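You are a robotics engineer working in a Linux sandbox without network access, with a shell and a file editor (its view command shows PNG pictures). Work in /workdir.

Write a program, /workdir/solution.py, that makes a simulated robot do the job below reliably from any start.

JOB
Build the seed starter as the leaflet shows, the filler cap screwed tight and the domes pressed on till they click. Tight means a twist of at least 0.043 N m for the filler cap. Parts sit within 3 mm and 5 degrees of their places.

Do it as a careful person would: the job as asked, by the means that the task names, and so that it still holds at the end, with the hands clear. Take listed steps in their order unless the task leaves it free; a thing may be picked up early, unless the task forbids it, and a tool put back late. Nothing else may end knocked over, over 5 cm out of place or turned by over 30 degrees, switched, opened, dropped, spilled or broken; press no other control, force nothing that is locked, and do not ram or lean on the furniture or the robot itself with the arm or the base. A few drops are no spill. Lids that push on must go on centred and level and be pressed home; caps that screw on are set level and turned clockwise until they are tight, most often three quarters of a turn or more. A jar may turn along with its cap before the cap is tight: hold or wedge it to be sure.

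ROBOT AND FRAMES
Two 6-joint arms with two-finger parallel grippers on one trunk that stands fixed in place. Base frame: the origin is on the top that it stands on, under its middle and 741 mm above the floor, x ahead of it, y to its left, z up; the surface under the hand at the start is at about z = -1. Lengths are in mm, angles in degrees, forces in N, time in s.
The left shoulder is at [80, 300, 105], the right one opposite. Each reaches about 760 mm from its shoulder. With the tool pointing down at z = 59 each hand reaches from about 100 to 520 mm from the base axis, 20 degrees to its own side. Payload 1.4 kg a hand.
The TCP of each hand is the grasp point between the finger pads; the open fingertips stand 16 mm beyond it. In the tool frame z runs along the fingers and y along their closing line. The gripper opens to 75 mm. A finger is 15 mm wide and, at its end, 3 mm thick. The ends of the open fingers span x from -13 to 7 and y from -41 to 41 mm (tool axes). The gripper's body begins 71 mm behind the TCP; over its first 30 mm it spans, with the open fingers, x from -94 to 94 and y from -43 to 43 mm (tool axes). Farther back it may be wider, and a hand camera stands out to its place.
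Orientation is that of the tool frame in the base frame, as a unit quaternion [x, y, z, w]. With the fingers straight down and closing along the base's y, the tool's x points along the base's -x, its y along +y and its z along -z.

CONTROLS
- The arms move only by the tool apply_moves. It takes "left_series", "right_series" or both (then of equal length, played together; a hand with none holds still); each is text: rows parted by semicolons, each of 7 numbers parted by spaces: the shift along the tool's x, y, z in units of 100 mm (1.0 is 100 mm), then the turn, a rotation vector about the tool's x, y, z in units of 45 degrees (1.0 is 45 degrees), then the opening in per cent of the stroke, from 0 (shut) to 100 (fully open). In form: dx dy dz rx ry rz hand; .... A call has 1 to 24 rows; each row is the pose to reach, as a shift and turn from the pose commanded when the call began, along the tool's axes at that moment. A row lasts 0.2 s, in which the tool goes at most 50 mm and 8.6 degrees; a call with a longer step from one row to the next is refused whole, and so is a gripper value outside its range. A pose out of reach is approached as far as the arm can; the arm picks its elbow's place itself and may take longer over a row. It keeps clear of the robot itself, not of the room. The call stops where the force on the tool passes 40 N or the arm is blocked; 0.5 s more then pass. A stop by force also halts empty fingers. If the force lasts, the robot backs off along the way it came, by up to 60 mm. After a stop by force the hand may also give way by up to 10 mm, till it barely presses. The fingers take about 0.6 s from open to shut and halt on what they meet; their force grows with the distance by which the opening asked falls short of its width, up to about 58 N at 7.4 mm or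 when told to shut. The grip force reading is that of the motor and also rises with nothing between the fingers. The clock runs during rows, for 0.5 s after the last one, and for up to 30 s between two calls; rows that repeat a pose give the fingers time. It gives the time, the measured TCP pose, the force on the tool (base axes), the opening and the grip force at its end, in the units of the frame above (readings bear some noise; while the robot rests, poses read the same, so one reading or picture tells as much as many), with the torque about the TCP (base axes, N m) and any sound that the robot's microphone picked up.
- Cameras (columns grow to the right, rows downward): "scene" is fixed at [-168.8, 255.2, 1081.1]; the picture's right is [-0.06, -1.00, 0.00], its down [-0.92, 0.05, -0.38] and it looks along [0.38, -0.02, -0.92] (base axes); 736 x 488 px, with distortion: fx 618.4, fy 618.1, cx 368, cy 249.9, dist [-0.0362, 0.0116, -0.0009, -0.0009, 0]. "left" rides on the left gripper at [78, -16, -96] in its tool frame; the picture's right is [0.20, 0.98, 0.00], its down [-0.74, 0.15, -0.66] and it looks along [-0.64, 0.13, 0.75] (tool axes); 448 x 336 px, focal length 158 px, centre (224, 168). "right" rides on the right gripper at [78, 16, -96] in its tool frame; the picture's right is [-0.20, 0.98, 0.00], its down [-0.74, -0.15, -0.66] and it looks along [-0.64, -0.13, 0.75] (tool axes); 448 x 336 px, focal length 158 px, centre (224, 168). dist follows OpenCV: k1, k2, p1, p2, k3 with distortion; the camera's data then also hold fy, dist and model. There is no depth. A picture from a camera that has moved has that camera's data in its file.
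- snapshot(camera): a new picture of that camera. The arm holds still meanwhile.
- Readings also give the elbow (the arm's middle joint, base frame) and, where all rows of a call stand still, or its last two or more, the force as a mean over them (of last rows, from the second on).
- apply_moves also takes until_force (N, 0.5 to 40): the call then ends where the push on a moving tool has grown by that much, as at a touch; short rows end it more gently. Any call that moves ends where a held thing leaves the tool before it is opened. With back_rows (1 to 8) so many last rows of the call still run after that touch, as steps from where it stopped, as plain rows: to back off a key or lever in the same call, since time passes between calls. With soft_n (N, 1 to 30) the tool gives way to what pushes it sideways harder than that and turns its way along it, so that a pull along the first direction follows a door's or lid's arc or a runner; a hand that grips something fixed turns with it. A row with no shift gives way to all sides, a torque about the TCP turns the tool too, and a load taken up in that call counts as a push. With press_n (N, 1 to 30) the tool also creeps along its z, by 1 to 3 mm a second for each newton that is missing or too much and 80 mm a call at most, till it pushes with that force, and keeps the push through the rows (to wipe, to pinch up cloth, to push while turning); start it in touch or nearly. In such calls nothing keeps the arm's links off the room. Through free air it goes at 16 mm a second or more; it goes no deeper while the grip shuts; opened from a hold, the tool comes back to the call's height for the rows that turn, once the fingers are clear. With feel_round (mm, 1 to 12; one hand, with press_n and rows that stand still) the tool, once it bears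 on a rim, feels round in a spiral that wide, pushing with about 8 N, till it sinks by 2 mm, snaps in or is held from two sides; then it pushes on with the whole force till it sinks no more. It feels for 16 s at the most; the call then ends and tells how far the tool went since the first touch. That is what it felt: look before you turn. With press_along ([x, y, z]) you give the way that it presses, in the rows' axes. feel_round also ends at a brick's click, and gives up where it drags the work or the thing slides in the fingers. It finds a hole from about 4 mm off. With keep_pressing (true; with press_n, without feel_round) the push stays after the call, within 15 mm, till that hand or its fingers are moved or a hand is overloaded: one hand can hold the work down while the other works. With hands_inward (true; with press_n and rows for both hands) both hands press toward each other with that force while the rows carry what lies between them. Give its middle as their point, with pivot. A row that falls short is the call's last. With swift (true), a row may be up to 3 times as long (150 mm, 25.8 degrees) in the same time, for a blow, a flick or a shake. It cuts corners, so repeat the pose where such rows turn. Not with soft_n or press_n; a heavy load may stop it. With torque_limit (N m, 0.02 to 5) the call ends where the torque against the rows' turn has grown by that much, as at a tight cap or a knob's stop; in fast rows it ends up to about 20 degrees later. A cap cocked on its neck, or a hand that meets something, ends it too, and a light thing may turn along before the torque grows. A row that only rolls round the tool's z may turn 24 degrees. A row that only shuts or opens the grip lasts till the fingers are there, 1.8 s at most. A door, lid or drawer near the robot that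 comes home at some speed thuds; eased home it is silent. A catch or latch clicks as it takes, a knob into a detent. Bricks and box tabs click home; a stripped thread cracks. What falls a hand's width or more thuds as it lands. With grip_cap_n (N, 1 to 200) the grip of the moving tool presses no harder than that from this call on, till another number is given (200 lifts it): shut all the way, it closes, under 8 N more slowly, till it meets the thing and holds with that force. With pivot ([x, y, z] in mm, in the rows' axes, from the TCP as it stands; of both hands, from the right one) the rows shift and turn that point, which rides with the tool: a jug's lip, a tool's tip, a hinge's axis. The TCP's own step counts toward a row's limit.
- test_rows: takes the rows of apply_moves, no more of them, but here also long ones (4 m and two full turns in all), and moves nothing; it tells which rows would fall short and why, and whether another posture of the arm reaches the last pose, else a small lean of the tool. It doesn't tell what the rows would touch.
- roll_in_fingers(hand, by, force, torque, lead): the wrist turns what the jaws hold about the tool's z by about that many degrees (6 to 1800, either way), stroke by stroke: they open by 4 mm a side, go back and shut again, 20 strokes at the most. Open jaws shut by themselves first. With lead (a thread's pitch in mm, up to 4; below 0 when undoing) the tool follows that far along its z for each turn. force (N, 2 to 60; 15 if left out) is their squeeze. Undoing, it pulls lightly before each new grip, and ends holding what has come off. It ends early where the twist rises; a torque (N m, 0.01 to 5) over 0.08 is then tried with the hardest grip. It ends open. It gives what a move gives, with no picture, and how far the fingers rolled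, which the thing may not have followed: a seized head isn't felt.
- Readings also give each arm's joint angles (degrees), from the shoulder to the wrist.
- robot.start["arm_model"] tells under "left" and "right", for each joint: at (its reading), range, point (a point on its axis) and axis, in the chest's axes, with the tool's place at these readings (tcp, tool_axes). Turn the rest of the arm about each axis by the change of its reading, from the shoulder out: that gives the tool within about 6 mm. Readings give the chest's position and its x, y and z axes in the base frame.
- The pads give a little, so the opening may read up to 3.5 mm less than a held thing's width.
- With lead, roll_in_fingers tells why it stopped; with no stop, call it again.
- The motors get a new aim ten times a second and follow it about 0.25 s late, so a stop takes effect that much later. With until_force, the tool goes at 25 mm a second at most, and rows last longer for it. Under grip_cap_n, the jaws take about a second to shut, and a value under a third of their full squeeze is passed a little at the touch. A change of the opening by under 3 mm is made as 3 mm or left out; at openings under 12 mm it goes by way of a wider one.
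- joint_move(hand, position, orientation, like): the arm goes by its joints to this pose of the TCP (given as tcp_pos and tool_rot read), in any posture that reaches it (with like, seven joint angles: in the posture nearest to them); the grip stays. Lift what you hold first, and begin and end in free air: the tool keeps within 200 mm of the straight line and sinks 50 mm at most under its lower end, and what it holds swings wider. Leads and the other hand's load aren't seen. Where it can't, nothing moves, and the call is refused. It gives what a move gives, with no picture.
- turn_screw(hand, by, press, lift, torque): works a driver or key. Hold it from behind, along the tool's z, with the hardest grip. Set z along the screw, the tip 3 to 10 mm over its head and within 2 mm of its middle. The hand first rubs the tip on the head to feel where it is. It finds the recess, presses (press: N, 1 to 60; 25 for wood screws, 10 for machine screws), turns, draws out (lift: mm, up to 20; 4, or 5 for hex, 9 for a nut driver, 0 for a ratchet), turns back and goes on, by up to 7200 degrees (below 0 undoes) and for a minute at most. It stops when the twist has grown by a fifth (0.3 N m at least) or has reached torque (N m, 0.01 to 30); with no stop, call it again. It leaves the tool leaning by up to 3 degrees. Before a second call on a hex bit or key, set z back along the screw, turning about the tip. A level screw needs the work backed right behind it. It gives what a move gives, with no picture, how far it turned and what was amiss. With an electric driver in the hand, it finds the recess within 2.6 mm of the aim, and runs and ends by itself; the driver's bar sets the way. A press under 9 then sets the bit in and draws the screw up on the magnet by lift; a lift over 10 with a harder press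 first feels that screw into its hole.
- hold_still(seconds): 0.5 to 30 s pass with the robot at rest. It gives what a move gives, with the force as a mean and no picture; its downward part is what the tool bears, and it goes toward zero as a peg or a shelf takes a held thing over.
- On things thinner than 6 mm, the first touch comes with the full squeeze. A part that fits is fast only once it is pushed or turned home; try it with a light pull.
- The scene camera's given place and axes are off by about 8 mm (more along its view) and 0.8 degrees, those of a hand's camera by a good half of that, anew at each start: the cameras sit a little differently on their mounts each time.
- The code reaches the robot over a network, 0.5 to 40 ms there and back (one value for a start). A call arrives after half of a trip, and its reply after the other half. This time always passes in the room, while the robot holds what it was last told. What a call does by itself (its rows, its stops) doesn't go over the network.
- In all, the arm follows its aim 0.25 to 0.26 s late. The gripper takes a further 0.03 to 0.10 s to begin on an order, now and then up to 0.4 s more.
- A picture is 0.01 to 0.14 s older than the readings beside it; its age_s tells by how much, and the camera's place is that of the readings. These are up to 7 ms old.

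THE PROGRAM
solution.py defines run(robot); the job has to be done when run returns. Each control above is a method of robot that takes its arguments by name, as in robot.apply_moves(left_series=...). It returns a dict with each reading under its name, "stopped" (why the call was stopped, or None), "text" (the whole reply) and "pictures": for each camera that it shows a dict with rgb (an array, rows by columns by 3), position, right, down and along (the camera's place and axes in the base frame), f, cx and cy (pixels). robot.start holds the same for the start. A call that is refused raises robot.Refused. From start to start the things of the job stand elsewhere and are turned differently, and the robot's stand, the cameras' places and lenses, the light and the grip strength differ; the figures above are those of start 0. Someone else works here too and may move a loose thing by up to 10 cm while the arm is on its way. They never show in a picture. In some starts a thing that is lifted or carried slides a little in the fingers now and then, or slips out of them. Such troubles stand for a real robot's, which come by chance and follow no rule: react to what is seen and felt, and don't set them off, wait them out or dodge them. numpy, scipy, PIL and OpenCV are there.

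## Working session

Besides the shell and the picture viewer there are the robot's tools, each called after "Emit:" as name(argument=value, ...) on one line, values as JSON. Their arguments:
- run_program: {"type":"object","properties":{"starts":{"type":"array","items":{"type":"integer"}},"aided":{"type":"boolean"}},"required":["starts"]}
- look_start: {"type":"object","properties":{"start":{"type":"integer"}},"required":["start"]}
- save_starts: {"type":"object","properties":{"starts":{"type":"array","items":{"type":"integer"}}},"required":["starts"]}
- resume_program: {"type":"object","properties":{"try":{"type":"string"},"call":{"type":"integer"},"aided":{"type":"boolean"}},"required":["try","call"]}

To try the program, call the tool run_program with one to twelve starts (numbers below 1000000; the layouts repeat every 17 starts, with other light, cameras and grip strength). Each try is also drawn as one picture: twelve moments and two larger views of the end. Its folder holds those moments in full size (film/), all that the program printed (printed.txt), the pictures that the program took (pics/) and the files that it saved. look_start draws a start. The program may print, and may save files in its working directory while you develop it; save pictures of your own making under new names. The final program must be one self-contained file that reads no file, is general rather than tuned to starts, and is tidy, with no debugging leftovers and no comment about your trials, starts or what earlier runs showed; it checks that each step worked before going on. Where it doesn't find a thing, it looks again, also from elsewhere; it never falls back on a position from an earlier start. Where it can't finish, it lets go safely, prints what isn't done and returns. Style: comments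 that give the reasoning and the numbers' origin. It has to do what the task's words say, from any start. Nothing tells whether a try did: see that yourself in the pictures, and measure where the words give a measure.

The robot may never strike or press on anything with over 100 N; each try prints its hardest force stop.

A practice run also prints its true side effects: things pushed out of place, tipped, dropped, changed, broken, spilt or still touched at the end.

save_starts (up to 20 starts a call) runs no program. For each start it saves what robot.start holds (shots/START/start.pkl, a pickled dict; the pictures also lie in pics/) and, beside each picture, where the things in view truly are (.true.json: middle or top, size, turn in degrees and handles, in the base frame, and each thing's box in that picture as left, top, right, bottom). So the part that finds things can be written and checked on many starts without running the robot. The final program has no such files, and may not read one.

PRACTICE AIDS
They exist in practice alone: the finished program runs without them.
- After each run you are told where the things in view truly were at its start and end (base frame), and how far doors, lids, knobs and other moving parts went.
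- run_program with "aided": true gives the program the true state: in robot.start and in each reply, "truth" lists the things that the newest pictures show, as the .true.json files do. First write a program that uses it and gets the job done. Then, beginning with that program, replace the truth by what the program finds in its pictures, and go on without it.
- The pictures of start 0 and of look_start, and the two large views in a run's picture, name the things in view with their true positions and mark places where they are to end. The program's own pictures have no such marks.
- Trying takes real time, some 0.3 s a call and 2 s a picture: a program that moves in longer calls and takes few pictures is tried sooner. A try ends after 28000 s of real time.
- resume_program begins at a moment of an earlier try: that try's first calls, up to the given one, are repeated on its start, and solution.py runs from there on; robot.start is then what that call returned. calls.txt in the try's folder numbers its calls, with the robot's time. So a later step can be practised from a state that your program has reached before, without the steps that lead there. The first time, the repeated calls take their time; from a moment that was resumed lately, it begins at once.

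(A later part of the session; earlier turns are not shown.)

Emit:
run_program(starts=[4,1])

```text
start 4: the program ran to its end; ended at 349 s after 89 calls; force stops 0; side effects: none; picture: runs/015_start4/film.png
truly, at the start (base frame, mm): mini pump middle [256.0, 523.0, 35.0], turned -96.0 degrees; pod deck middle [247.0, 333.0, 19.0], turned -96.0 degrees; yellow pod basket middle [215.0, 152.0, 33.0], turned -96.0 degrees; peat pellet middle [309.0, 142.0, 32.0], turned -96.0 degrees; purple pod basket middle [208.0, 87.0, 33.0], turned -96.0 degrees; peat pellet middle [302.0, 76.0, 32.0], turned -96.0 degrees; orange pod basket middle [201.0, 21.0, 33.0], turned -96.0 degrees; peat pellet middle [295.0, 11.0, 32.0], turned -96.0 degrees; lamp mast middle [453.0, 501.0, 103.0], turned -96.0 degrees; lamp head middle [365.0, 604.0, 17.0], turned 174.0 degrees; filler cap middle [345.0, 513.0, 11.0], turned -96.0 degrees; pod dome middle [403.0, 131.0, 19.0], turned -96.0 degrees; pod dome middle [396.0, 66.0, 19.0], turned -96.0 degrees; pod dome middle [389.0, 1.0, 19.0], turned -96.0 degrees; planter tank middle [400.0, 317.0, 41.0], turned -96.0 degrees; potting board middle [334.0, 324.0, 20.0], turned -96.0 degrees
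truly, at the end (base frame, mm): mini pump middle [256.0, 523.0, 35.0], turned -96.0 degrees; pod deck middle [388.0, 317.0, 87.0], turned -96.0 degrees; yellow pod basket middle [215.0, 152.0, 33.0], turned -96.0 degrees; peat pellet middle [309.0, 142.0, 32.0], turned -96.0 degrees; purple pod basket middle [208.0, 87.0, 33.0], turned -96.0 degrees; peat pellet middle [302.0, 76.0, 32.0], turned -96.0 degrees; orange pod basket middle [201.0, 21.0, 33.0], turned -96.0 degrees; peat pellet middle [295.0, 11.0, 32.0], turned -96.0 degrees; lamp mast middle [453.0, 501.0, 103.0], turned -96.0 degrees; lamp head middle [365.0, 604.0, 17.0], turned 174.0 degrees; filler cap middle [379.0, 223.0, 102.0], turned 109.0 degrees; pod dome middle [403.0, 131.0, 19.0], turned -96.0 degrees; pod dome middle [396.0, 66.0, 19.0], turned -96.0 degrees; pod dome middle [389.0, 1.0, 19.0], turned -96.0 degrees; guest tray leaflet middle [541.0, -252.0, 127.0], turned -96.0 degrees; planter tank middle [400.0, 316.0, 41.0], turned -96.0 degrees
[15] deck 38.68 [ -5.3  -4.  132.2  52.7  90.  -11.6]
[23] in hand [-0.1 -0.2  0.5 -0.2 -0.1 -0. ] 22.10
[47] dip deck [ 0.8 -1.6 -6.2] tilt 1.44 yaw -0.20 F [-2.4  0.   3.2] gap 22.10 41.00
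[48] seen deck [ 0.6 -1.1 -6.5] tilt 0.73 yaw -0.19 F [-2.4  0.   3.2] gap 22.10 41.00
[52] end deck [ 0.5 -1.1 -6.2] tilt 0.69 yaw -0.15 F [-7.3  0.8 -3.3] gap 31.10 0.10
[52] cap 39.47 [-38.6  30.8  89.6  60.3  90.3  15.3]
[63] in hand [ 1.5 -0.7  0.7  3.9  4.6 -0.2] 34.00
[80] dip cap [ 0.3  0.4 -8.2] tilt 1.88 yaw -60.11 F [-3.9  2.5  3.9] gap 34.00 14.10
[81] seen cap [ 0.6  0.7 -8.6] tilt 4.61 yaw -59.84 F [-3.9  2.5  3.9] gap 34.00 14.10
[82] roll cap [  1.4   9.  -20.9] tilt 9.89 yaw -172.99 F [ 4.7 -1.5  2.6] gap 75.00 0.00
[83] seen cap [ 1.4  0.1 -9.6] tilt 4.13 yaw 0.04 F [ 4.7 -1.5  2.6] gap 75.00 0.00
[84] roll cap [ 1.4  0.1 -9.6] tilt 4.13 yaw 0.04 F [ 0.3 -0.2  3.5] gap 74.50 0.00
[85] seen cap [ 1.5  0.1 -9.7] tilt 4.18 yaw 0.04 F [ 0.3 -0.2  3.5] gap 74.50 0.00
[86] roll cap [ 1.5  0.1 -9.7] tilt 4.18 yaw 0.04 F [ 0.  -0.3  1.5] gap 74.60 0.20
[87] seen cap [ 1.6  0.2 -9.8] tilt 4.25 yaw 0.05 F [ 0.  -0.3  1.5] gap 74.60 0.20
89 calls 25 pics 443 s cpu 15

start 1: the program ran to its end; ended at 100 s after 60 calls; force stops 0; side effects: none; picture: runs/015_start1/film.png
truly, at the start (base frame, mm): mini pump middle [202.0, 606.0, 39.0], turned -87.0 degrees; pod deck middle [222.0, 422.0, 23.0], turned -87.0 degrees; yellow pod basket middle [219.0, 241.0, 36.0], turned -87.0 degrees; peat pellet middle [311.0, 245.0, 36.0], turned -87.0 degrees; peat pellet middle [314.0, 181.0, 36.0], turned -87.0 degrees; orange pod basket middle [225.0, 113.0, 36.0], turned -87.0 degrees; peat pellet middle [317.0, 117.0, 36.0], turned -87.0 degrees; lamp mast middle [397.0, 615.0, 105.0], turned -87.0 degrees; lamp head middle [295.0, 702.0, 21.0], turned -177.0 degrees; filler cap middle [289.0, 610.0, 15.0], turned -87.0 degrees; pod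 dome middle [404.0, 250.0, 23.0], turned -87.0 degrees; pod dome middle [407.0, 185.0, 23.0], turned -87.0 degrees; pod dome middle [410.0, 121.0, 23.0], turned -87.0 degrees; planter tank middle [373.0, 429.0, 44.0], turned -87.0 degrees; potting board middle [308.0, 426.0, 24.0], turned -87.0 degrees; seed starter leaflet middle [588.0, 374.0, 132.0], turned -87.0 degrees
truly, at the end (base frame, mm): mini pump middle [202.0, 606.0, 39.0], turned -87.0 degrees; pod deck middle [222.0, 422.0, 23.0], turned -87.0 degrees; yellow pod basket middle [219.0, 241.0, 36.0], turned -87.0 degrees; peat pellet middle [311.0, 245.0, 36.0], turned -87.0 degrees; purple pod basket middle [222.0, 177.0, 36.0], turned -87.0 degrees; peat pellet middle [314.0, 181.0, 36.0], turned -87.0 degrees; peat pellet middle [317.0, 117.0, 36.0], turned -87.0 degrees; lamp head middle [295.0, 702.0, 21.0], turned -177.0 degrees; filler cap middle [289.0, 610.0, 15.0], turned -87.0 degrees; pod dome middle [404.0, 250.0, 23.0], turned -87.0 degrees; pod dome middle [407.0, 185.0, 23.0], turned -87.0 degrees; pod dome middle [410.0, 121.0, 23.0], turned -87.0 degrees; planter tank middle [373.0, 429.0, 44.0], turned -87.0 degrees; seed starter leaflet middle [588.0, 374.0, 132.0], turned -87.0 degrees; linen napkin middle [353.0, -94.0, 16.0], its own corners [[374.0, -79.0, -1.0], [395.0, -175.0, 2.0], [415.0, -169.0, 20.0], [359.0, 40.0, -1.0]], 28% lying open; potting board middle [308.0, 426.0, 24.0], turned -87.0 degrees
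[15] mast 40.81 [-48.2  30.3  65.7  63.1  69.8 -41.6]
[23] in hand [ 0.   9.1 -5.8  1.   0.8 -1.8] 18.50
[49] dip mast [-4.2 18.  13.4] tilt 3.99 yaw -0.49 F [-3.  -0.9  8.5] gap 18.30 35.60
[50] seen mast [-5.1  0.8  6.4] tilt 5.93 yaw -0.75 F [-3.  -0.9  8.5] gap 18.30 35.60
[51] down mast [-7.3  9.2  5.8] tilt 4.23 yaw -0.51 F [ 3.7 -0.7  6.4] gap 18.50 35.50
[52] down mast [-9.2 15.5  5.4] tilt 4.66 yaw 0.03 F [2.4 0.2 6.3] gap 18.50 35.60
[53] down mast [-12.2  22.4   5.8] tilt 7.00 yaw 0.36 F [ 2.1 -0.7  5.7] gap 18.50 35.80
[54] down mast [-14.8  28.    7.1] tilt 9.72 yaw 0.68 F [ 2.7 -0.4  6.1] gap 18.50 35.90
[55] push 10 mast [-14.8  32.6   4.8] tilt 9.72 yaw 1.01 F [-0.9 -1.5 13.2] gap 18.50 35.40
[56] push 20 mast [-13.5  35.1  -4. ] tilt 8.67 yaw 1.26 F [ 0.5 -0.9 21.6] gap 18.50 35.90
[60] end mast [-8.9 39.3  4.4] tilt 9.34 yaw 0.76 F [ 0.7 -1.  -2. ] gap 27.40 0.00
[60] Traceback (most recent call last):
  File "solution.py", line 1411, in run
    try: _run(Recorder(robot))
         ~~~~^^^^^^^^^^^^^^^^^
  File "solution.py", line 1358, in run
    merit,grip=m.best_grip(lamp,w.where(lamp),mid); say(merit,grip[:3,3])
                                                              ~~~~^^^^^^
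TypeError: 'NoneType' object is not subscriptable

60 calls 15 pics 168 s cpu 8
```

```bash
cd /workdir && ls && ls runs | tail -20 && wc -l src/* && cat src/a_geom.py src/b_kit.py
```

```text
V2.pkl
__pycache__
cal.py
dev.py
ex
fing.py
kerr.py
kin.py
layouts.npy
lg.py
mask2.npy
mk.sh
model.pkl
mont.py
ov.py
pics
plan_views.py
plot.py
runs
shots
shp.py
solution.py
src
start0
t.py
t2.py
tr.py
v
views2.pkl
vote.py
004_start12
005_start2
006_start2
007_start5
008_start4
009_start4
010_start0
010_start1
010_start13
010_start3
010_start4
010_start5
010_start6
010_start8
011_start0
012_start0
013_start4
014_start4
015_start1
015_start4
  219 src/a_geom.py
  112 src/b_kit.py
  153 src/c_arm.py
  534 src/d_see.py
  178 src/e_move.py
  103 src/f_hand.py
   51 src/z_dev.py
 1350 total
import cv2
import numpy as np
from scipy.ndimage import gaussian_filter, maximum_filter1d
from scipy.spatial.transform import Rotation

# ---------------------------------------------------------------- poses
# A pose is a 4 x 4 matrix. Lengths are in mm; angles are in degrees wherever
# they are written as numbers, and in radians inside rotation vectors.

X, Y, Z = np.eye(3)


def turn(w):
    return cv2.Rodrigues(np.asarray(w, float))[0]


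def rotvec(R):
    return cv2.Rodrigues(np.ascontiguousarray(R[:3, :3]))[0].ravel()


def rx(a):
    return turn(X * np.radians(a))


def ry(a):
    return turn(Y * np.radians(a))


def rz(a):
    return turn(Z * np.radians(a))


def pose(p=(0, 0, 0), R=None):
    T = np.eye(4)
    T[:3, 3] = p
    if R is not None:
        T[:3, :3] = R
    return T


def inv(T):
    return pose(-T[:3, :3].T @ T[:3, 3], T[:3, :3].T)


def carry(T, points):
    return np.asarray(points, float) @ T[:3, :3].T + T[:3, 3]


def nudged(T, d):
    """T shifted by d[:3] and turned about its own origin by d[3:], in the outer axes."""
    return pose(T[:3, 3] + d[:3], turn(d[3:]) @ T[:3, :3])


def offset(T, start):
    """The d for which nudged(start, d) is T."""
    return np.r_[T[:3, 3] - start[:3, 3], rotvec(T[:3, :3] @ start[:3, :3].T)]


def raised(T, mm):
    return pose(mm * Z) @ T


def norm(v):
    return np.linalg.norm(v, axis=-1)


def unit(v):
    return v / np.maximum(norm(v), 1e-9)[..., None]


def yaw_of(T):
    return np.degrees(np.arctan2(T[1, 0], T[0, 0]))


def tilt_of(T):
    return np.degrees(np.arccos(np.clip(T[2, 2], -1, 1)))


def wrap(a, period=360):
    return (a + period / 2) % period - period / 2


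# ---------------------------------------------------------------- solids

SPACING = 2.5  # mm between the points on an edge: two or three pixels at working distance


class Solid:
    """A profile swept round an upright axis, along circles or along rectangles.

    A ring is (radius, z) or (half length, half width, z). The rings run with
    the material on their left: out along the bottom, up the outside, in over
    the top and down the inside. Rings listed in mute make no visible edge.
    """

    def __init__(self, centre, rings, mute=(), holes=()):
        self.centre = np.array([*centre, 0.0])
        self.round = len(rings[0]) == 2
        self.rings = np.array([(r[0], r[-2], r[-1]) for r in rings], float)
        self.holes = holes
        step = np.diff(self.rings[:, [0, 2]], axis=0)
        self.normals = unit(np.c_[step[:, 1], -step[:, 0]])
        top = self.rings.max(axis=0)
        low = self.rings[:, 2].min()
        self.box = self.centre + np.array([[-top[0], -top[1], low], top])
        edges = [self._ring(k) for k in range(len(rings)) if self.rings[k, 0] > 0 and k not in mute]
        if not self.round:
            edges += [self._corners(k) for k in range(len(step)) if abs(step[k, 1]) > SPACING]
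        self.edges = np.concatenate(edges)

    @staticmethod
    def _spread(length):
        n = max(1, int(length / SPACING + 0.37))
        return (np.arange(n) + 0.5) / n

    def _ring(self, k):
        """Rows of point, tangent and the normals of the two faces that meet at ring k."""
        a, b, z = self.rings[k]
        if self.round:
            t = 2 * np.pi * self._spread(2 * np.pi * max(a, 7))
            out = np.c_[np.cos(t), np.sin(t), 0 * t]
            points = a * out
        else:
            sides = [(X, a, b), (Y, b, a), (-X, a, b), (-Y, b, a)]
            spans = [(2 * self._spread(2 * half) - 1) * half for _, _, half in sides]
            points = np.vstack([d * far + np.outer(t, np.cross(Z, d)) for (d, far, _), t in zip(sides, spans)])
            out = np.vstack([np.tile(d, (len(t), 1)) for (d, _, _), t in zip(sides, spans)])
        faces = self.normals[[max(k - 1, 0), min(k, len(self.normals) - 1)]]
        return np.stack([points + self.centre + z * Z, np.cross(Z, out)] + [out * n[0] + Z * n[1] for n in faces], 1)

    def _corners(self, k):
        (a, b, z0), (_, _, z1) = self.rings[k:k + 2]
        side = self.normals[k, 0]
        return np.array([[self.centre + (i * a, j * b, z0 + t * (z1 - z0)), Z, i * side * X, j * side * Y]
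                         for i in (-1, 1) for j in (-1, 1) for t in self._spread(abs(z1 - z0))])

    def outline(self, eye):
        """Points and tangents of the edges that face the eye, and for each the
        way out of the solid if it lies on the silhouette (else zero)."""
        P, T, N1, N2 = self.edges.transpose(1, 0, 2)
        view = unit(eye - P)
        c1, c2 = (view * N1).sum(1), (view * N2).sum(1)
        rows = [np.stack([P, T, (N1 + N2) * (c1 * c2 < 0)[:, None]], 1)[np.maximum(c1, c2) > 0]]
        e = eye - self.centre
        for k, (nr, nz) in enumerate(self.normals if self.round else ()):
            (r0, _, z0), (r1, _, z1) = self.rings[k:k + 2]
            if nr < 0.05 or abs(graze := (nr * r0 + nz * (z0 - e[2])) / (nr * norm(e[:2]) + 1e-9)) >= 1:
                continue
            t = self._spread(np.hypot(r1 - r0, z1 - z0))[:, None]
            for a in np.arctan2(e[1], e[0]) + np.arccos(graze) * np.array([-1, 1]):
                out = np.array([np.cos(a), np.sin(a), 0])
                along = (r1 - r0) * out + (z1 - z0) * Z
                points = self.centre + r0 * out + z0 * Z + t * along
                rows.append(np.stack([points, unit(along) + 0 * t, nr * out + nz * Z + 0 * t], 1))
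        return np.concatenate(rows)

    def distance(self, points):
        """How far points are from the solid, taken as its widest ring at all heights; below 0 inside."""
        def beside(half):
            d = np.abs(p[:, :2]) - half
            return norm(p[:, :2]) - half[0] if self.round else norm(np.maximum(d, 0)) + np.minimum(d.max(1), 0)

        p = points - self.centre
        side = beside(self.box[1, :2] - self.centre[:2])
        over = np.maximum(self.box[0, 2] - p[:, 2], p[:, 2] - self.box[1, 2])
        d = np.hypot(np.maximum(side, 0), np.maximum(over, 0)) + np.minimum(np.maximum(side, over), 0)
        if not self.round and len(self.rings) > 4:
            d = np.maximum(d, np.minimum(-beside(self.rings[-2, :2]), p[:, 2] - self.rings[-1, 2]))
        return d

    def first_hit(self, eye, rays):
        """How far along each ray (in its own lengths) the solid is first met; inf for a miss."""
        found = np.full(len(rays), np.inf)
        rays = np.where(np.abs(rays) < 1e-9, 1e-9, rays)
        slabs = (self.box[:, None] + [[[-0.1]], [[0.1]]] - eye) / rays
        near = np.maximum(slabs.min(0).max(1), 0) <= slabs.max(0).min(1)
        if not near.any():
            return found
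        e, d = eye - self.centre, rays[near]
        best = found[near]
        for r0, r1 in zip(self.rings, self.rings[1:]):
            if r0[2] == r1[2]:
                t = (r0[2] - e[2]) / d[:, 2]
                xy = e[:2] + t[:, None] * d[:, :2]
                within = [norm(xy) < r[0] if self.round else (np.abs(xy) < r[:2]).all(1) for r in (r0, r1)]
                met = within[0] != within[1]
                for x, radius in self.holes:
                    met &= norm(xy - (x, 0)) > radius
                best = np.where(met & (t > 0) & (t < best), t, best)
                continue
            if self.round:
                slope = (r1[0] - r0[0]) / (r1[2] - r0[2])
                radius = r0[0] + slope * (e[2] - r0[2])
                a = d[:, 0] ** 2 + d[:, 1] ** 2 - (slope * d[:, 2]) ** 2
                b = d[:, :2] @ e[:2] - radius * slope * d[:, 2]
                disc = b * b - a * (e[:2] @ e[:2] - radius ** 2)
                met = disc > 0
                both = [(-b + s * np.sqrt(np.abs(disc))) / a for s in (-1, 1)]
            else:
                walls = (np.array([[-r0[:2]], [r0[:2]]]) - e[:2]) / d[:, :2]
                both = [walls.min(0).max(1), walls.max(0).min(1)]
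                met = both[0] < both[1]
            for t in both:
                z = e[2] + t * d[:, 2]
                best = np.where(met & ((z - r0[2]) * (z - r1[2]) < 0) & (t > 0) & (t < best), t, best)
        found[near] = best
        return found


def block(centre, a, b, z0, z1, **more):
    return Solid(centre, [(0, 0, z0), (a, b, z0), (a, b, z1), (0, 0, z1)], **more)


def well(centre, a, b, wall, z0, z1, floor, **more):
    """An open box with the inner half sizes a and b."""
    A, B = a + wall, b + wall
    return Solid(centre, [(0, 0, z0), (A, B, z0), (A, B, z1), (a, b, z1), (a, b, floor), (0, 0, floor)], **more)


# ---------------------------------------------------------------- the kit
# The shapes were measured from hand camera pictures, for a tank 250 mm long.
# All parts share one scale, which is measured at run time. Each part's origin
# is under its middle; x runs along the tank toward the filler neck, y toward
# the mast's socket.

USUAL_SCALE = 0.97
HOLES = (-88.0, -26.0, 36.0)  # x of the deck's pod holes
NECK_X = 94.0
SOCKET = np.array([0.0, 66.8, 73.1])  # mouth of the tank's mast socket
BAY = np.array([88.1, 0.0, 13.0])  # mouth of the tank's pump bay
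LAMP_SLEEVE = np.array([0.0, 37.7, 0.0])  # mouth of the lamp head's sleeve

SHAPES = {
    "board": [block((0, -55.2), 350.3, 150.1, -9, 0), block((251.2, -155.4), 96, 35, 0, 42.2),
              block((251.2, -60.4), 96, 25, 0, 20), well((-190.3, 45), 11.4, 7, 7.4, 0, 35.2, 0.5, mute=[4])],
    "tank": [well((0, 0), 119.5, 49.5, 5.5, 0, 75, 5, mute=[4]),
             well(BAY[:2], 18.8, 15.7, 3.9, 5, BAY[2], 5.1, mute=[1, 4]),
             well(SOCKET[:2], 10.5, 6.5, 5.1, 0, SOCKET[2], 5, mute=[4])],
    "pump": [block((0, 0), 17.3, 14.5, 0, 29.7), Solid((0, 0), [(0, 29.7), (6.4, 29.7), (6.4, 64), (0, 64)])],
    "deck": [block((0, 0), 125, 55, 7.8, 12.2, holes=[(x, 19.3) for x in HOLES]),
             Solid((NECK_X, 0), [(0, 12.2), (13, 12.2), (13, 31.9), (8.6, 32.2), (8.6, 12.2)], mute=[1, 4])]
            + [Solid((x, 0), [(20, 12.2), (19.2, 12.2), (18.8, 8), (20, 8)], mute=[0, 3]) for x in HOLES],
    "cap": [Solid((0, 0), [(0, 0.3), (17.5, 0.3), (17.3, 14.7), (0, 15.5)])],
    "basket": [Solid((0, 0), [(0, 0), (12, 0), (18, 40.4), (25.1, 40.4), (25.1, 48.6), (20.6, 48.6), (20.6, 54.1),
                              (19.4, 55.1), (15.8, 55.1), (10, 3), (0, 3)], mute=[5, 7, 9])],
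    "pellet": [Solid((0, 0), [(0, 0), (10.1, 0), (14.1, 40.5), (14.2, 58.2), (3, 58.2), (0, 58.2)], mute=[2])],
    "dome": [Solid((0, 0), [(0, 0), (24.4, 0), (24.4, 19.9), (20.8, 26.4), (12.1, 30.3), (0, 31)])],
    "mast": [block((0, 0), 9.7, 5.6, 0, 200)],
    "lamp": [block((0, -29.6), 100, 19.3, 0, 14.2), block((0, 8.5), 12.1, 20.8, 2, 13.9),
             block(LAMP_SLEEVE[:2], 14.3, 10.4, 0, 28)],
}

# Name, shape, rough colour (red, green, blue) and the spot (x, y, z, turn) at
# which the kit is laid out on its board. A spot only says where to look
# first: no part is touched before it has been seen.
PACKING = [
    ("tank", "tank", (105, 130, 108), (0, 0, 0, 0)),
    ("pump", "pump", (50, 90, 150), (-190.3, -155.2, 0, 0)),
    ("deck", "deck", (200, 190, 170), (0, -143.5, 0, 0)),
    ("cap", "cap", (35, 60, 110), (-190.3, -65.2, 0, 0)),
    ("yellow basket", "basket", (160, 135, 30), (185, -155.6, 2, 0)),
    ("purple basket", "basket", (80, 40, 95), (251, -155.6, 2, 0)),
    ("orange basket", "basket", (180, 80, 25), (317, -155.6, 2, 0)),
    ("mast", "mast", (150, 140, 135), (-190.3, 45, 0, 0)),
    ("lamp", "lamp", (200, 190, 170), (-283.3, -54.9, 0, -90)),
]
PACKING += [(f"pellet {i + 1}", "pellet", (70, 48, 32), (185 + 66 * i, -60.5, 0, 0)) for i in range(3)]
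PACKING += [(f"dome {i + 1}", "dome", (160, 165, 155), (185 + 66 * i, 34.7, 0, 0)) for i in range(3)]

# The turn after which a part looks the same again; 0 for the round ones.
SYMMETRY = {"board": 360, "tank": 360, "pump": 180, "deck": 360, "mast": 180, "lamp": 360,
            "cap": 0, "basket": 0, "pellet": 0, "dome": 0}

# ---------------------------------------------------------------- the hand

STROKE = 75.0
# The hand camera's rated place on the tool; its true place is found at run time.
MOUNT = pose((78.6, -16.2, -97.3), Rotation.from_matrix(
    [[0.2028, -0.7387, -0.6428], [0.9792, 0.1530, 0.1331], [0.0, -0.6565, 0.7543]]).as_matrix())
# A finger's corners as tool x, distance outward from its pad, tool z, measured
# from pictures at several openings: back root, back of the tip, front of the
# tip (inside, outside), knee, outer root, inner root.
FINGER = np.array([[-69.25, 3.24, -58.08], [-9.67, 0, 10.72], [5.75, -0.11, 16.31], [5.75, 3.08, 16.31],
                   [7.57, 7.29, -13.36], [6.21, 24.16, -50.93], [7.82, 3.18, -59.03]])
# Its cross-sections from the tip back: z at the front and back, x at the front and back, inner and outer face.
FINGER_SECTIONS = [(16.3, 10.7, 5.8, -9.7, 0, 3.1), (-13.4, -13.4, 7.6, -30.5, 1.2, 7.3),
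                   (-51, -51, 8, -63, 2.9, 24.2), (-70, -70, 8, -75, 3.3, 25.5)]


def finger_hulls(gap):
    """Corners of the convex pieces of both fingers, in tool axes."""
    cuts = [np.array([(x, gap / 2 + y, z) for x, z in ((xf, zf), (xb, zb)) for y in (y0, y1)])
            for zf, zb, xf, xb, y0, y1 in FINGER_SECTIONS]
    return [np.vstack(pair) * (1, side, 1) for pair in zip(cuts, cuts[1:]) for side in (-1, 1)]


def finger_outline(gap):
    """Points, tangents and outward ways on the fingers' silhouettes, in tool axes."""
    rows = []
    for side in (-1, 1):
        corners = (FINGER + (0, gap / 2, 0)) * (1, side, 1)
        sees_pad = gap > (15 if side > 0 else 40)
        edges = [(2, 3, 0, 2), (3, 4, 0, 10), (4, 5, 0, 20)]
        edges += [(0, 1, 0.25, 26), (1, 2, 0, 3)] if sees_pad else [(6, 2, 0.2, 20)] if 5 < gap < 25 else []
        for a, b, begin, n in edges:
            t = begin + (1 - begin) * (np.arange(n)[:, None] + 0.5) / n
            along = corners[b] - corners[a]
            points = corners[a] + t * along
            rows.append(np.stack([points, unit(along) + 0 * t, points - corners.mean(0)], 1))
    return np.concatenate(rows)


def lattice(low, high, step):
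    """Points all over the surface of a box."""
    counts = np.maximum(2, np.ceil((np.array(high) - low) / step).astype(int) + 1)
    index = np.indices(counts).reshape(3, -1).T
    index = index[((index == 0) | (index == counts - 1)).any(1)]
    return low + index / (counts - 1) * (np.array(high) - low)




# The gripper's body, its motor, the camera and the camera's bracket.
BODY = np.vstack([lattice((-94, -48, -110), (10, 48, -66), 24), lattice((-80, -36, -200), (-8, 36, -110), 30),
                  lattice((58, -38, -122), (98, 6, -76), 22), lattice((10, -30, -150), (60, 10, -110), 40)])


def hand_points(gap):
    """Points all over the hand, in tool axes, for keeping it clear of things."""
    t = np.linspace(0, 1, 4, endpoint=False)[:, None, None]
    return np.vstack([BODY] + [(h[:4] + t * (h[4:] - h[:4])).reshape(-1, 3) for h in finger_hulls(gap)])
```

```bash
cd /workdir && cat src/c_arm.py src/e_move.py
```

```text
# ---------------------------------------------------------------- the arm

class Trouble(Exception):
    """A step did not go as planned; the caller looks again and tries anew."""


class Slipped(Trouble):
    """The held part has left the fingers."""


JOINTS = [0, 1, 3, 4, 5, 6]  # the third of the seven readings is a fixed joint
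STIFFNESS = np.radians([80, 80, 80, 10, 10, 10])  # N m per degree, from pressing on the table
ROW_MM, ROW_DEGREES = 48.0, 8.3  # just under what one row may do


class Arm:
    """The left arm as its motors see it: kinematics, aims, readings and friction.

    A joint is a soft spring with dry friction. It stays put until its aim is
    a degree or so ahead and then trails it by about that much. This lag is
    learnt on the way and added to the aims.
    """

    def __init__(self, robot):
        self.robot = robot
        model = robot.start["arm_model"]["left"]
        chest = np.array(robot.start["chest position"])
        self.zero = np.array(model["at"])[JOINTS]
        self.limits = np.array(model["range"])[JOINTS]
        self.points = np.array(model["point"])[JOINTS] + chest
        self.axes = unit(np.array(model["axis"])[JOINTS])
        self.home = pose(model["tcp"] + chest, Rotation.from_matrix(np.array(model["tool_axes"]).T).as_matrix())
        self.lags = np.zeros((6, 2))  # per joint: bias, and friction beyond the usual
        self.lag_doubt = np.tile(np.diag([0.2, 0.3]) ** 2, (6, 1, 1))
        self.opening = STROKE
        self.sounds = ""
        self.read(robot.start)
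        self.aim = self.q.copy()
        self.aim_known = False

    def frames(self, q):
        """The tool's pose, and a point and the axis of each joint."""
        R, t = np.eye(3), np.zeros(3)
        points, axes = np.empty((6, 3)), np.empty((6, 3))
        for i, angle in enumerate(np.radians(q - self.zero)):
            points[i], axes[i] = R @ self.points[i] + t, R @ self.axes[i]
            R = R @ turn(self.axes[i] * angle)
            t = points[i] - R @ self.points[i]
        return pose(t, R) @ self.home, points, axes

    def tool(self, q):
        return self.frames(q)[0]

    def jacobian(self, q, point=(0, 0, 0)):
        """Shift and turn of a point of the tool for one degree of each joint."""
        T, points, axes = self.frames(q)
        return np.radians(np.vstack([np.cross(axes, carry(T, point) - points).T, axes.T]))

    def solve(self, T, seed=None):
        """Joint angles for a tool pose, elbow up; None if there are none."""
        if seed is None:
            bearing = np.degrees(np.arctan2(*(T[:2, 3] - self.points[0, :2])[::-1]))
            heading = np.degrees(np.arctan2(-T[0, 1], T[1, 1]))
            seed = [-bearing, 10, 100, 55, 90, wrap(heading - bearing)]
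        q = np.array(seed, float)
        weights = np.array([1, 1, 1, 200, 200, 200.0])
        for _ in range(40):
            miss = offset(T, self.tool(q)) * weights
            if norm(miss) < 0.005:
                return q
            J = self.jacobian(q) * weights[:, None]
            step = np.linalg.solve(J.T @ J + 1e-3 * np.eye(6), J.T @ miss)
            q += step * min(1, 25 / np.abs(step).max())
        return None

    def room(self, q):
        """Degrees to the nearest joint limit."""
        return -np.inf if q is None else min((q - self.limits[:, 0]).min(), (self.limits[:, 1] - q).min())

    def gravity(self, q):
        """Torque of the arm's weight on each joint, from rough link masses."""
        T, P, axes = self.frames(q)
        masses = np.array([0, 1.4, 1.0, 0.45, 0.4, 0.8])
        centres = np.array([P[0], (P[1] + P[2]) / 2, (P[2] + P[3]) / 2, (P[3] + P[4]) / 2, P[5],
                            carry(T, (-30, -2, -100))])
        moments = np.cumsum((masses[:, None] * centres)[::-1], 0)[::-1] - np.cumsum(masses[::-1])[::-1, None] * P
        return 9.81e-3 * (np.cross(moments, -Z) * axes).sum(1)

    def lag(self, q, way):
        """How far the aims must lead for the joints to slide the given ways (-1 to 1)."""
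        usual = np.array([0.5, 0.3 + 0.14 * abs(self.gravity(q)[1]), 1.15, 1.3, 1.2, 0.9])
        return self.lags[:, 0] + way * (usual + self.lags[:, 1])

    def learn_lag(self, before, way):
        """Kalman update of the lags from a free move whose joints last slid the given ways."""
        surprise = self.aim - self.q - self.lag(self.q, way)
        self.lag_doubt += np.diag([0.03, 0.02]) ** 2 * (1 + np.abs(self.q - before).max() / 3)
        for j in np.flatnonzero((way != 0) & (np.abs(surprise) < 1.5)):
            h = np.array([1, way[j]])
            gain = self.lag_doubt[j] @ h / (h @ self.lag_doubt[j] @ h + 0.18 ** 2)
            self.lags[j] += gain * surprise[j]
            self.lag_doubt[j] -= np.outer(gain, h @ self.lag_doubt[j])

    def read(self, reply):
        angles = np.array(reply["left_joint angles"])[JOINTS]
        T = pose(reply["left_tcp_pos"], Rotation.from_quat(reply["left_tool_rot"]).as_matrix())
        # Angles and pose are rounded separately, so together they tell a little more.
        weights = np.array([0.2, 0.2, 0.2, 40, 40, 40])
        J = self.jacobian(angles) * weights[:, None]
        self.q = angles + np.linalg.solve(J.T @ J + np.eye(6), J.T @ (offset(T, self.tool(angles)) * weights))
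        self.gap = reply["left_finger_gap"]
        self.force = np.array(reply["left_force"])
        self.moment = np.array(reply["left_moment"])
        self.reply = reply
        self.sounds += str(reply.get("heard") or "")

    def retake(self, q):
        """Rows count from the commanded pose, which a stop changes. Only joint_move sets it outright."""
        T = self.tool(q)
        try:
            self.read(self.robot.joint_move(hand="left", position=T[:3, 3].tolist(), like=np.insert(q, 2, 0).tolist(),
                                            orientation=Rotation.from_matrix(T[:3, :3]).as_quat().tolist()))
        except self.robot.Refused:
            self.aim = self.q.copy()
            return
        self.aim = q.copy()
        self.aim_known = not self.reply["stopped"]

    def series(self, aims):
        back = inv(self.tool(self.aim))
        rows = [(*(T[:3, 3] / 100), *(np.degrees(rotvec(T)) / 45), 100 * self.opening / STROKE)
                for T in (back @ self.tool(q) for q in aims)]
        return "; ".join(" ".join(f"{v:.6f}" for v in row) for row in rows)

    def send(self, aims, **options):
        """Run through the aims, one a row, with more rows put in where a step is too long."""
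        rows = [self.aim]
        for q in np.clip(aims, self.limits[:, 0] + 0.3, self.limits[:, 1] - 0.3):
            last = rows[-1]
            d = offset(self.tool(q), self.tool(last))
            n = int(max(norm(d[:3]) / ROW_MM, np.degrees(norm(d[3:])) / ROW_DEGREES)) + 1
            rows += [last + (q - last) * (i + 1) / n for i in range(n)]
        for first in range(1, len(rows), 24):
            some = rows[first:first + 24]
            reply = self.robot.apply_moves(left_series=self.series(some), **options)
            self.read(reply)
            self.aim = some[-1]
            why = reply["stopped"] or next((key for key in reply if "out of reach" in key), None)
            if why:
                self.aim, self.aim_known = self.q.copy(), False
                raise Trouble(f"the move was cut short: {why}")


# ---------------------------------------------------------------- moving about

DOWN = np.diag([-1.0, 1, -1])
SHOULDER = np.eye(6)[1]
# From small steps of each joint in free air: the least that it moves once it
# slips, and the scatter of where it then stops (degrees).
LEAST_STEP = np.array([0.3, 0.35, 0.7, 0.2, 0.2, 0.3])
SCATTER = np.array([0.12, 0.2, 0.25, 0.12, 0.08, 0.15])


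def hand_pose(point, heading=0, tilt=0):
    """A tool pose in a part's axes. At heading 0 the fingers close along x and the
    camera is in front; tilt swings the fingertips from straight down toward the back."""
    return pose(point, rz(90 + heading) @ ry(-tilt) @ DOWN)


def eased(n):
    """n fractions of a way, setting off and arriving gently."""
    return (1 - np.cos(np.pi * np.arange(1, n + 1) / n)) / 2


class Mover:
    """Moves the hand in the world's axes. Joint angles here are the true ones, not the readings."""

    def __init__(self, robot):
        self.arm = Arm(robot)
        self.world = World(self.arm)

    @property
    def held(self):
        return next((part for part in self.world.parts.values() if part.parent == HAND), None)

    def solve(self, T, seed=None):
        return self.arm.solve(inv(self.world.stand()) @ T, seed)

    def room(self, q):
        return -np.inf if q is None else self.arm.room(q - self.world.joint_error(q, 0))

    def reach(self, T, seed=None):
        """Joint angles for a pose. High up the wrist cannot point straight down, so it may lean outward there."""
        side = unit(np.cross(T[:3, 3] - self.arm.points[0], Z))
        lean = 0
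        while lean < 20 and (q := self.solve(nudged(T, np.r_[0, 0, 0, side * np.radians(lean)]), seed)) is not None:
            if self.room(q) > 1.8:
                return q
            lean += max(0.2, 0.6 * (2 - self.room(q)))
        raise Trouble("the pose is out of reach")

    def extent(self):
        """Points all over the hand and what it holds, in tool axes."""
        points = hand_points(self.arm.gap)
        if self.held:
            points = np.vstack([points, carry(self.held.place, self.held.points * self.world.scale)])
        return points

    def clearance(self, tools, points, ignore=()):
        """For each tool pose, how far its points are from everything that stands about."""
        world = self.world
        P = np.concatenate([carry(T, points) for T in tools])
        on_board = carry(inv(world.where(world.board)), P)
        # The leaflet leans back behind the board. The robot's camera pole has a wide foot.
        leaflet = np.maximum(0.89 * (112 * world.scale + 0.51 * on_board[:, 2] - on_board[:, 1]), on_board[:, 2] - 280)
        pole = norm(P[:, :2])
        d = np.min([leaflet, P[:, 2] + 9 * world.scale, pole - 30, np.maximum(pole - 70, P[:, 2] - 110)], 0)
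        for part, T in world.layout().items():
            if not part.in_hand and part not in ignore:
                local = carry(inv(T), P) / world.scale
                near = ((local > part.box[0] - 45) & (local < part.box[1] + 45)).all(1)
                for solid in part.solids if near.any() else ():
                    d[near] = np.minimum(d[near], solid.distance(local[near]) * world.scale)
        return np.minimum(d.reshape(len(tools), -1).min(1), 40)

    def aim_for(self, q, way):
        lead = self.arm.lag(q, way)
        return q - self.world.joint_error(q, lead) + lead

    def follow(self, path, free=True, rest=2):
        """Go through joint angles, one a row. A joint that need not move keeps its aim, and so stays stuck."""
        arm = self.arm
        if not arm.aim_known:
            arm.retake(arm.q)
        before, at, aim, aims = arm.q, self.world.joints(), arm.aim, []
        run = np.zeros(6)  # how far each joint has gone since it last turned back
        for q in path:
            step = np.where(np.abs(q - at) > 0.02, q - at, 0)
            run, at = np.where(step * run < 0, 0, run) + step, at + step
            aim = np.where(step != 0, self.aim_for(at, np.sign(run)), aim)
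            aims.append(aim)
        arm.send(aims + [aim] * rest)
        if free:
            arm.learn_lag(before, np.sign(run) * (np.abs(run) > 1.3 * LEAST_STEP))

    def glide(self, goal, step=6.0, free=True):
        """Move the tool in a straight line, by about step mm a row."""
        start, q = self.world.tool(), self.world.joints()
        d = offset(goal, start)
        path = []
        for t in eased(3 + int(max(norm(d[:3]), 200 * norm(d[3:])) / step)):
            q = self.reach(nudged(start, t * d), q)
            path.append(q)
        self.follow(path, free)

    def route(self, q0, q1, margin):
        """The straight way in the joints, with the shoulder raised wherever something is near. None if that fails."""
        stand, points = self.world.stand(), self.extent()

        def clear(angles):
            # Height counts as well, since something may have been put in the way unseen.
            tools = [stand @ self.arm.tool(q) for q in angles]
            return np.c_[self.clearance(tools, points), [carry(T, points)[:, 2].min() / 3 for T in tools]]

        n = 3 + int(np.abs((q1 - q0) / [2.5, 2.5, 2.5, 4, 4, 6]).max())
        line = np.linspace(q0, q1, n)
        have = clear(line)
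        ramp = 4 * np.arange(n)[:, None]
        need = np.minimum(margin, np.minimum(have[0] + ramp, have[-1] + ramp[::-1]))
        lift = np.zeros(n)
        while (low := (have < need).any(1)).any():
            lift[low] += 2
            if lift.max() > 50:
                return None
            have[low] = clear(line[low] - np.outer(lift[low], SHOULDER))
        # One smooth arch over all the humps.
        for _ in range(n * n):
            lift[1:-1] = np.maximum(lift[1:-1], (lift[:-2] + lift[2:]) / 2)
        path = np.vstack([q0, line - np.outer(np.r_[lift[1], lift[1:-1], lift[-2]], SHOULDER), q1])
        return path if (clear(path[1:-1]) > need - 5).all() and min(map(self.room, path)) > 0 else None

    def travel(self, goal, margin=22):
        """Take the hand to a pose in free air, round whatever is in the way."""
        q0, q1 = self.world.joints(), self.reach(goal)
        path = self.route(q0, q1, margin)
        if path is None:
            # Drawn in and raised, the hand passes in front of the tallest things.
            stops = [q0, *(np.r_[q[0], -15, 105, 70, 90, q[5]] for q in (q0, q1)), q1]
            legs = [self.route(a, b, margin) for a, b in zip(stops, stops[1:])]
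            if any(leg is None for leg in legs):
                raise Trouble("there is no free way")
            path = np.vstack(legs)
        far = np.r_[0, np.cumsum(norm(np.diff(path, axis=0) / [5, 5, 5, 6, 6, 6]) + 1e-6)]
        at = eased(3 + int(far[-1] * 1.1)) * far[-1]
        self.follow(np.array([np.interp(at, far, angles) for angles in path.T]).T)

    def settle(self, goal, point=(0, 0, 0), across=1.0, height=1.5, degrees=1.5, tries=8):
        """Bring a point of the tool to where it is at the goal, using as few joints as will do:
        each one that moves adds its scatter. Returns whether it got within the tolerances."""
        allowed = np.r_[across, across, height, np.radians(degrees) * np.ones(3)]
        for left in range(tries, -1, -1):
            miss = offset(goal @ pose(point), self.world.tool() @ pose(point)) / allowed
            if np.abs(miss).max() < 1 or not left:
                return np.abs(miss).max() < 1
            q = self.world.joints()
            J = self.arm.jacobian(q, point) / allowed[:, None]
            options = []
            for chosen in np.indices([2] * 6).reshape(6, -1).T[1:]:
                step = np.linalg.lstsq(J * chosen, miss, rcond=None)[0] * chosen
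                remains = (miss - J @ step) ** 2 + (J * J) @ (chosen * SCATTER ** 2)
                options.append(((remains ** 2).sum(), step))
            step = min(options, key=lambda option: option[0])[1]
            # A step too small to break a joint loose is taken with a run-up.
            run_up = np.sign(step) * 1.7 * LEAST_STEP * (np.abs(step) < 1.3 * LEAST_STEP)
            self.follow([q - run_up] * (3 if run_up.any() else 0) + [q + step])

    def push(self, force, point=(0, 0, 0), rows=4):
        """Lean on what the tool touches, with a force (N, world axes) through a point of the tool.
        Each joint's spring is wound up by its share, so the hand is not driven sideways."""
        q = self.world.joints()
        wound = np.degrees(self.arm.jacobian(q, point)[:3].T) @ force / 1000 / STIFFNESS
        lead = wound + self.arm.lag(q, np.clip(wound / 0.5, -1, 1))
        aim = q - self.world.joint_error(q, lead) + lead
        self.arm.send([self.arm.aim + t * (aim - self.arm.aim) for t in [*eased(rows), 1]])

    def relax(self):
        self.push(np.zeros(3), rows=2)

    def fingers(self, opening, **options):
        self.arm.opening = np.clip(opening, 0, STROKE)
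        self.arm.send([self.arm.aim] * 3, **options)
```

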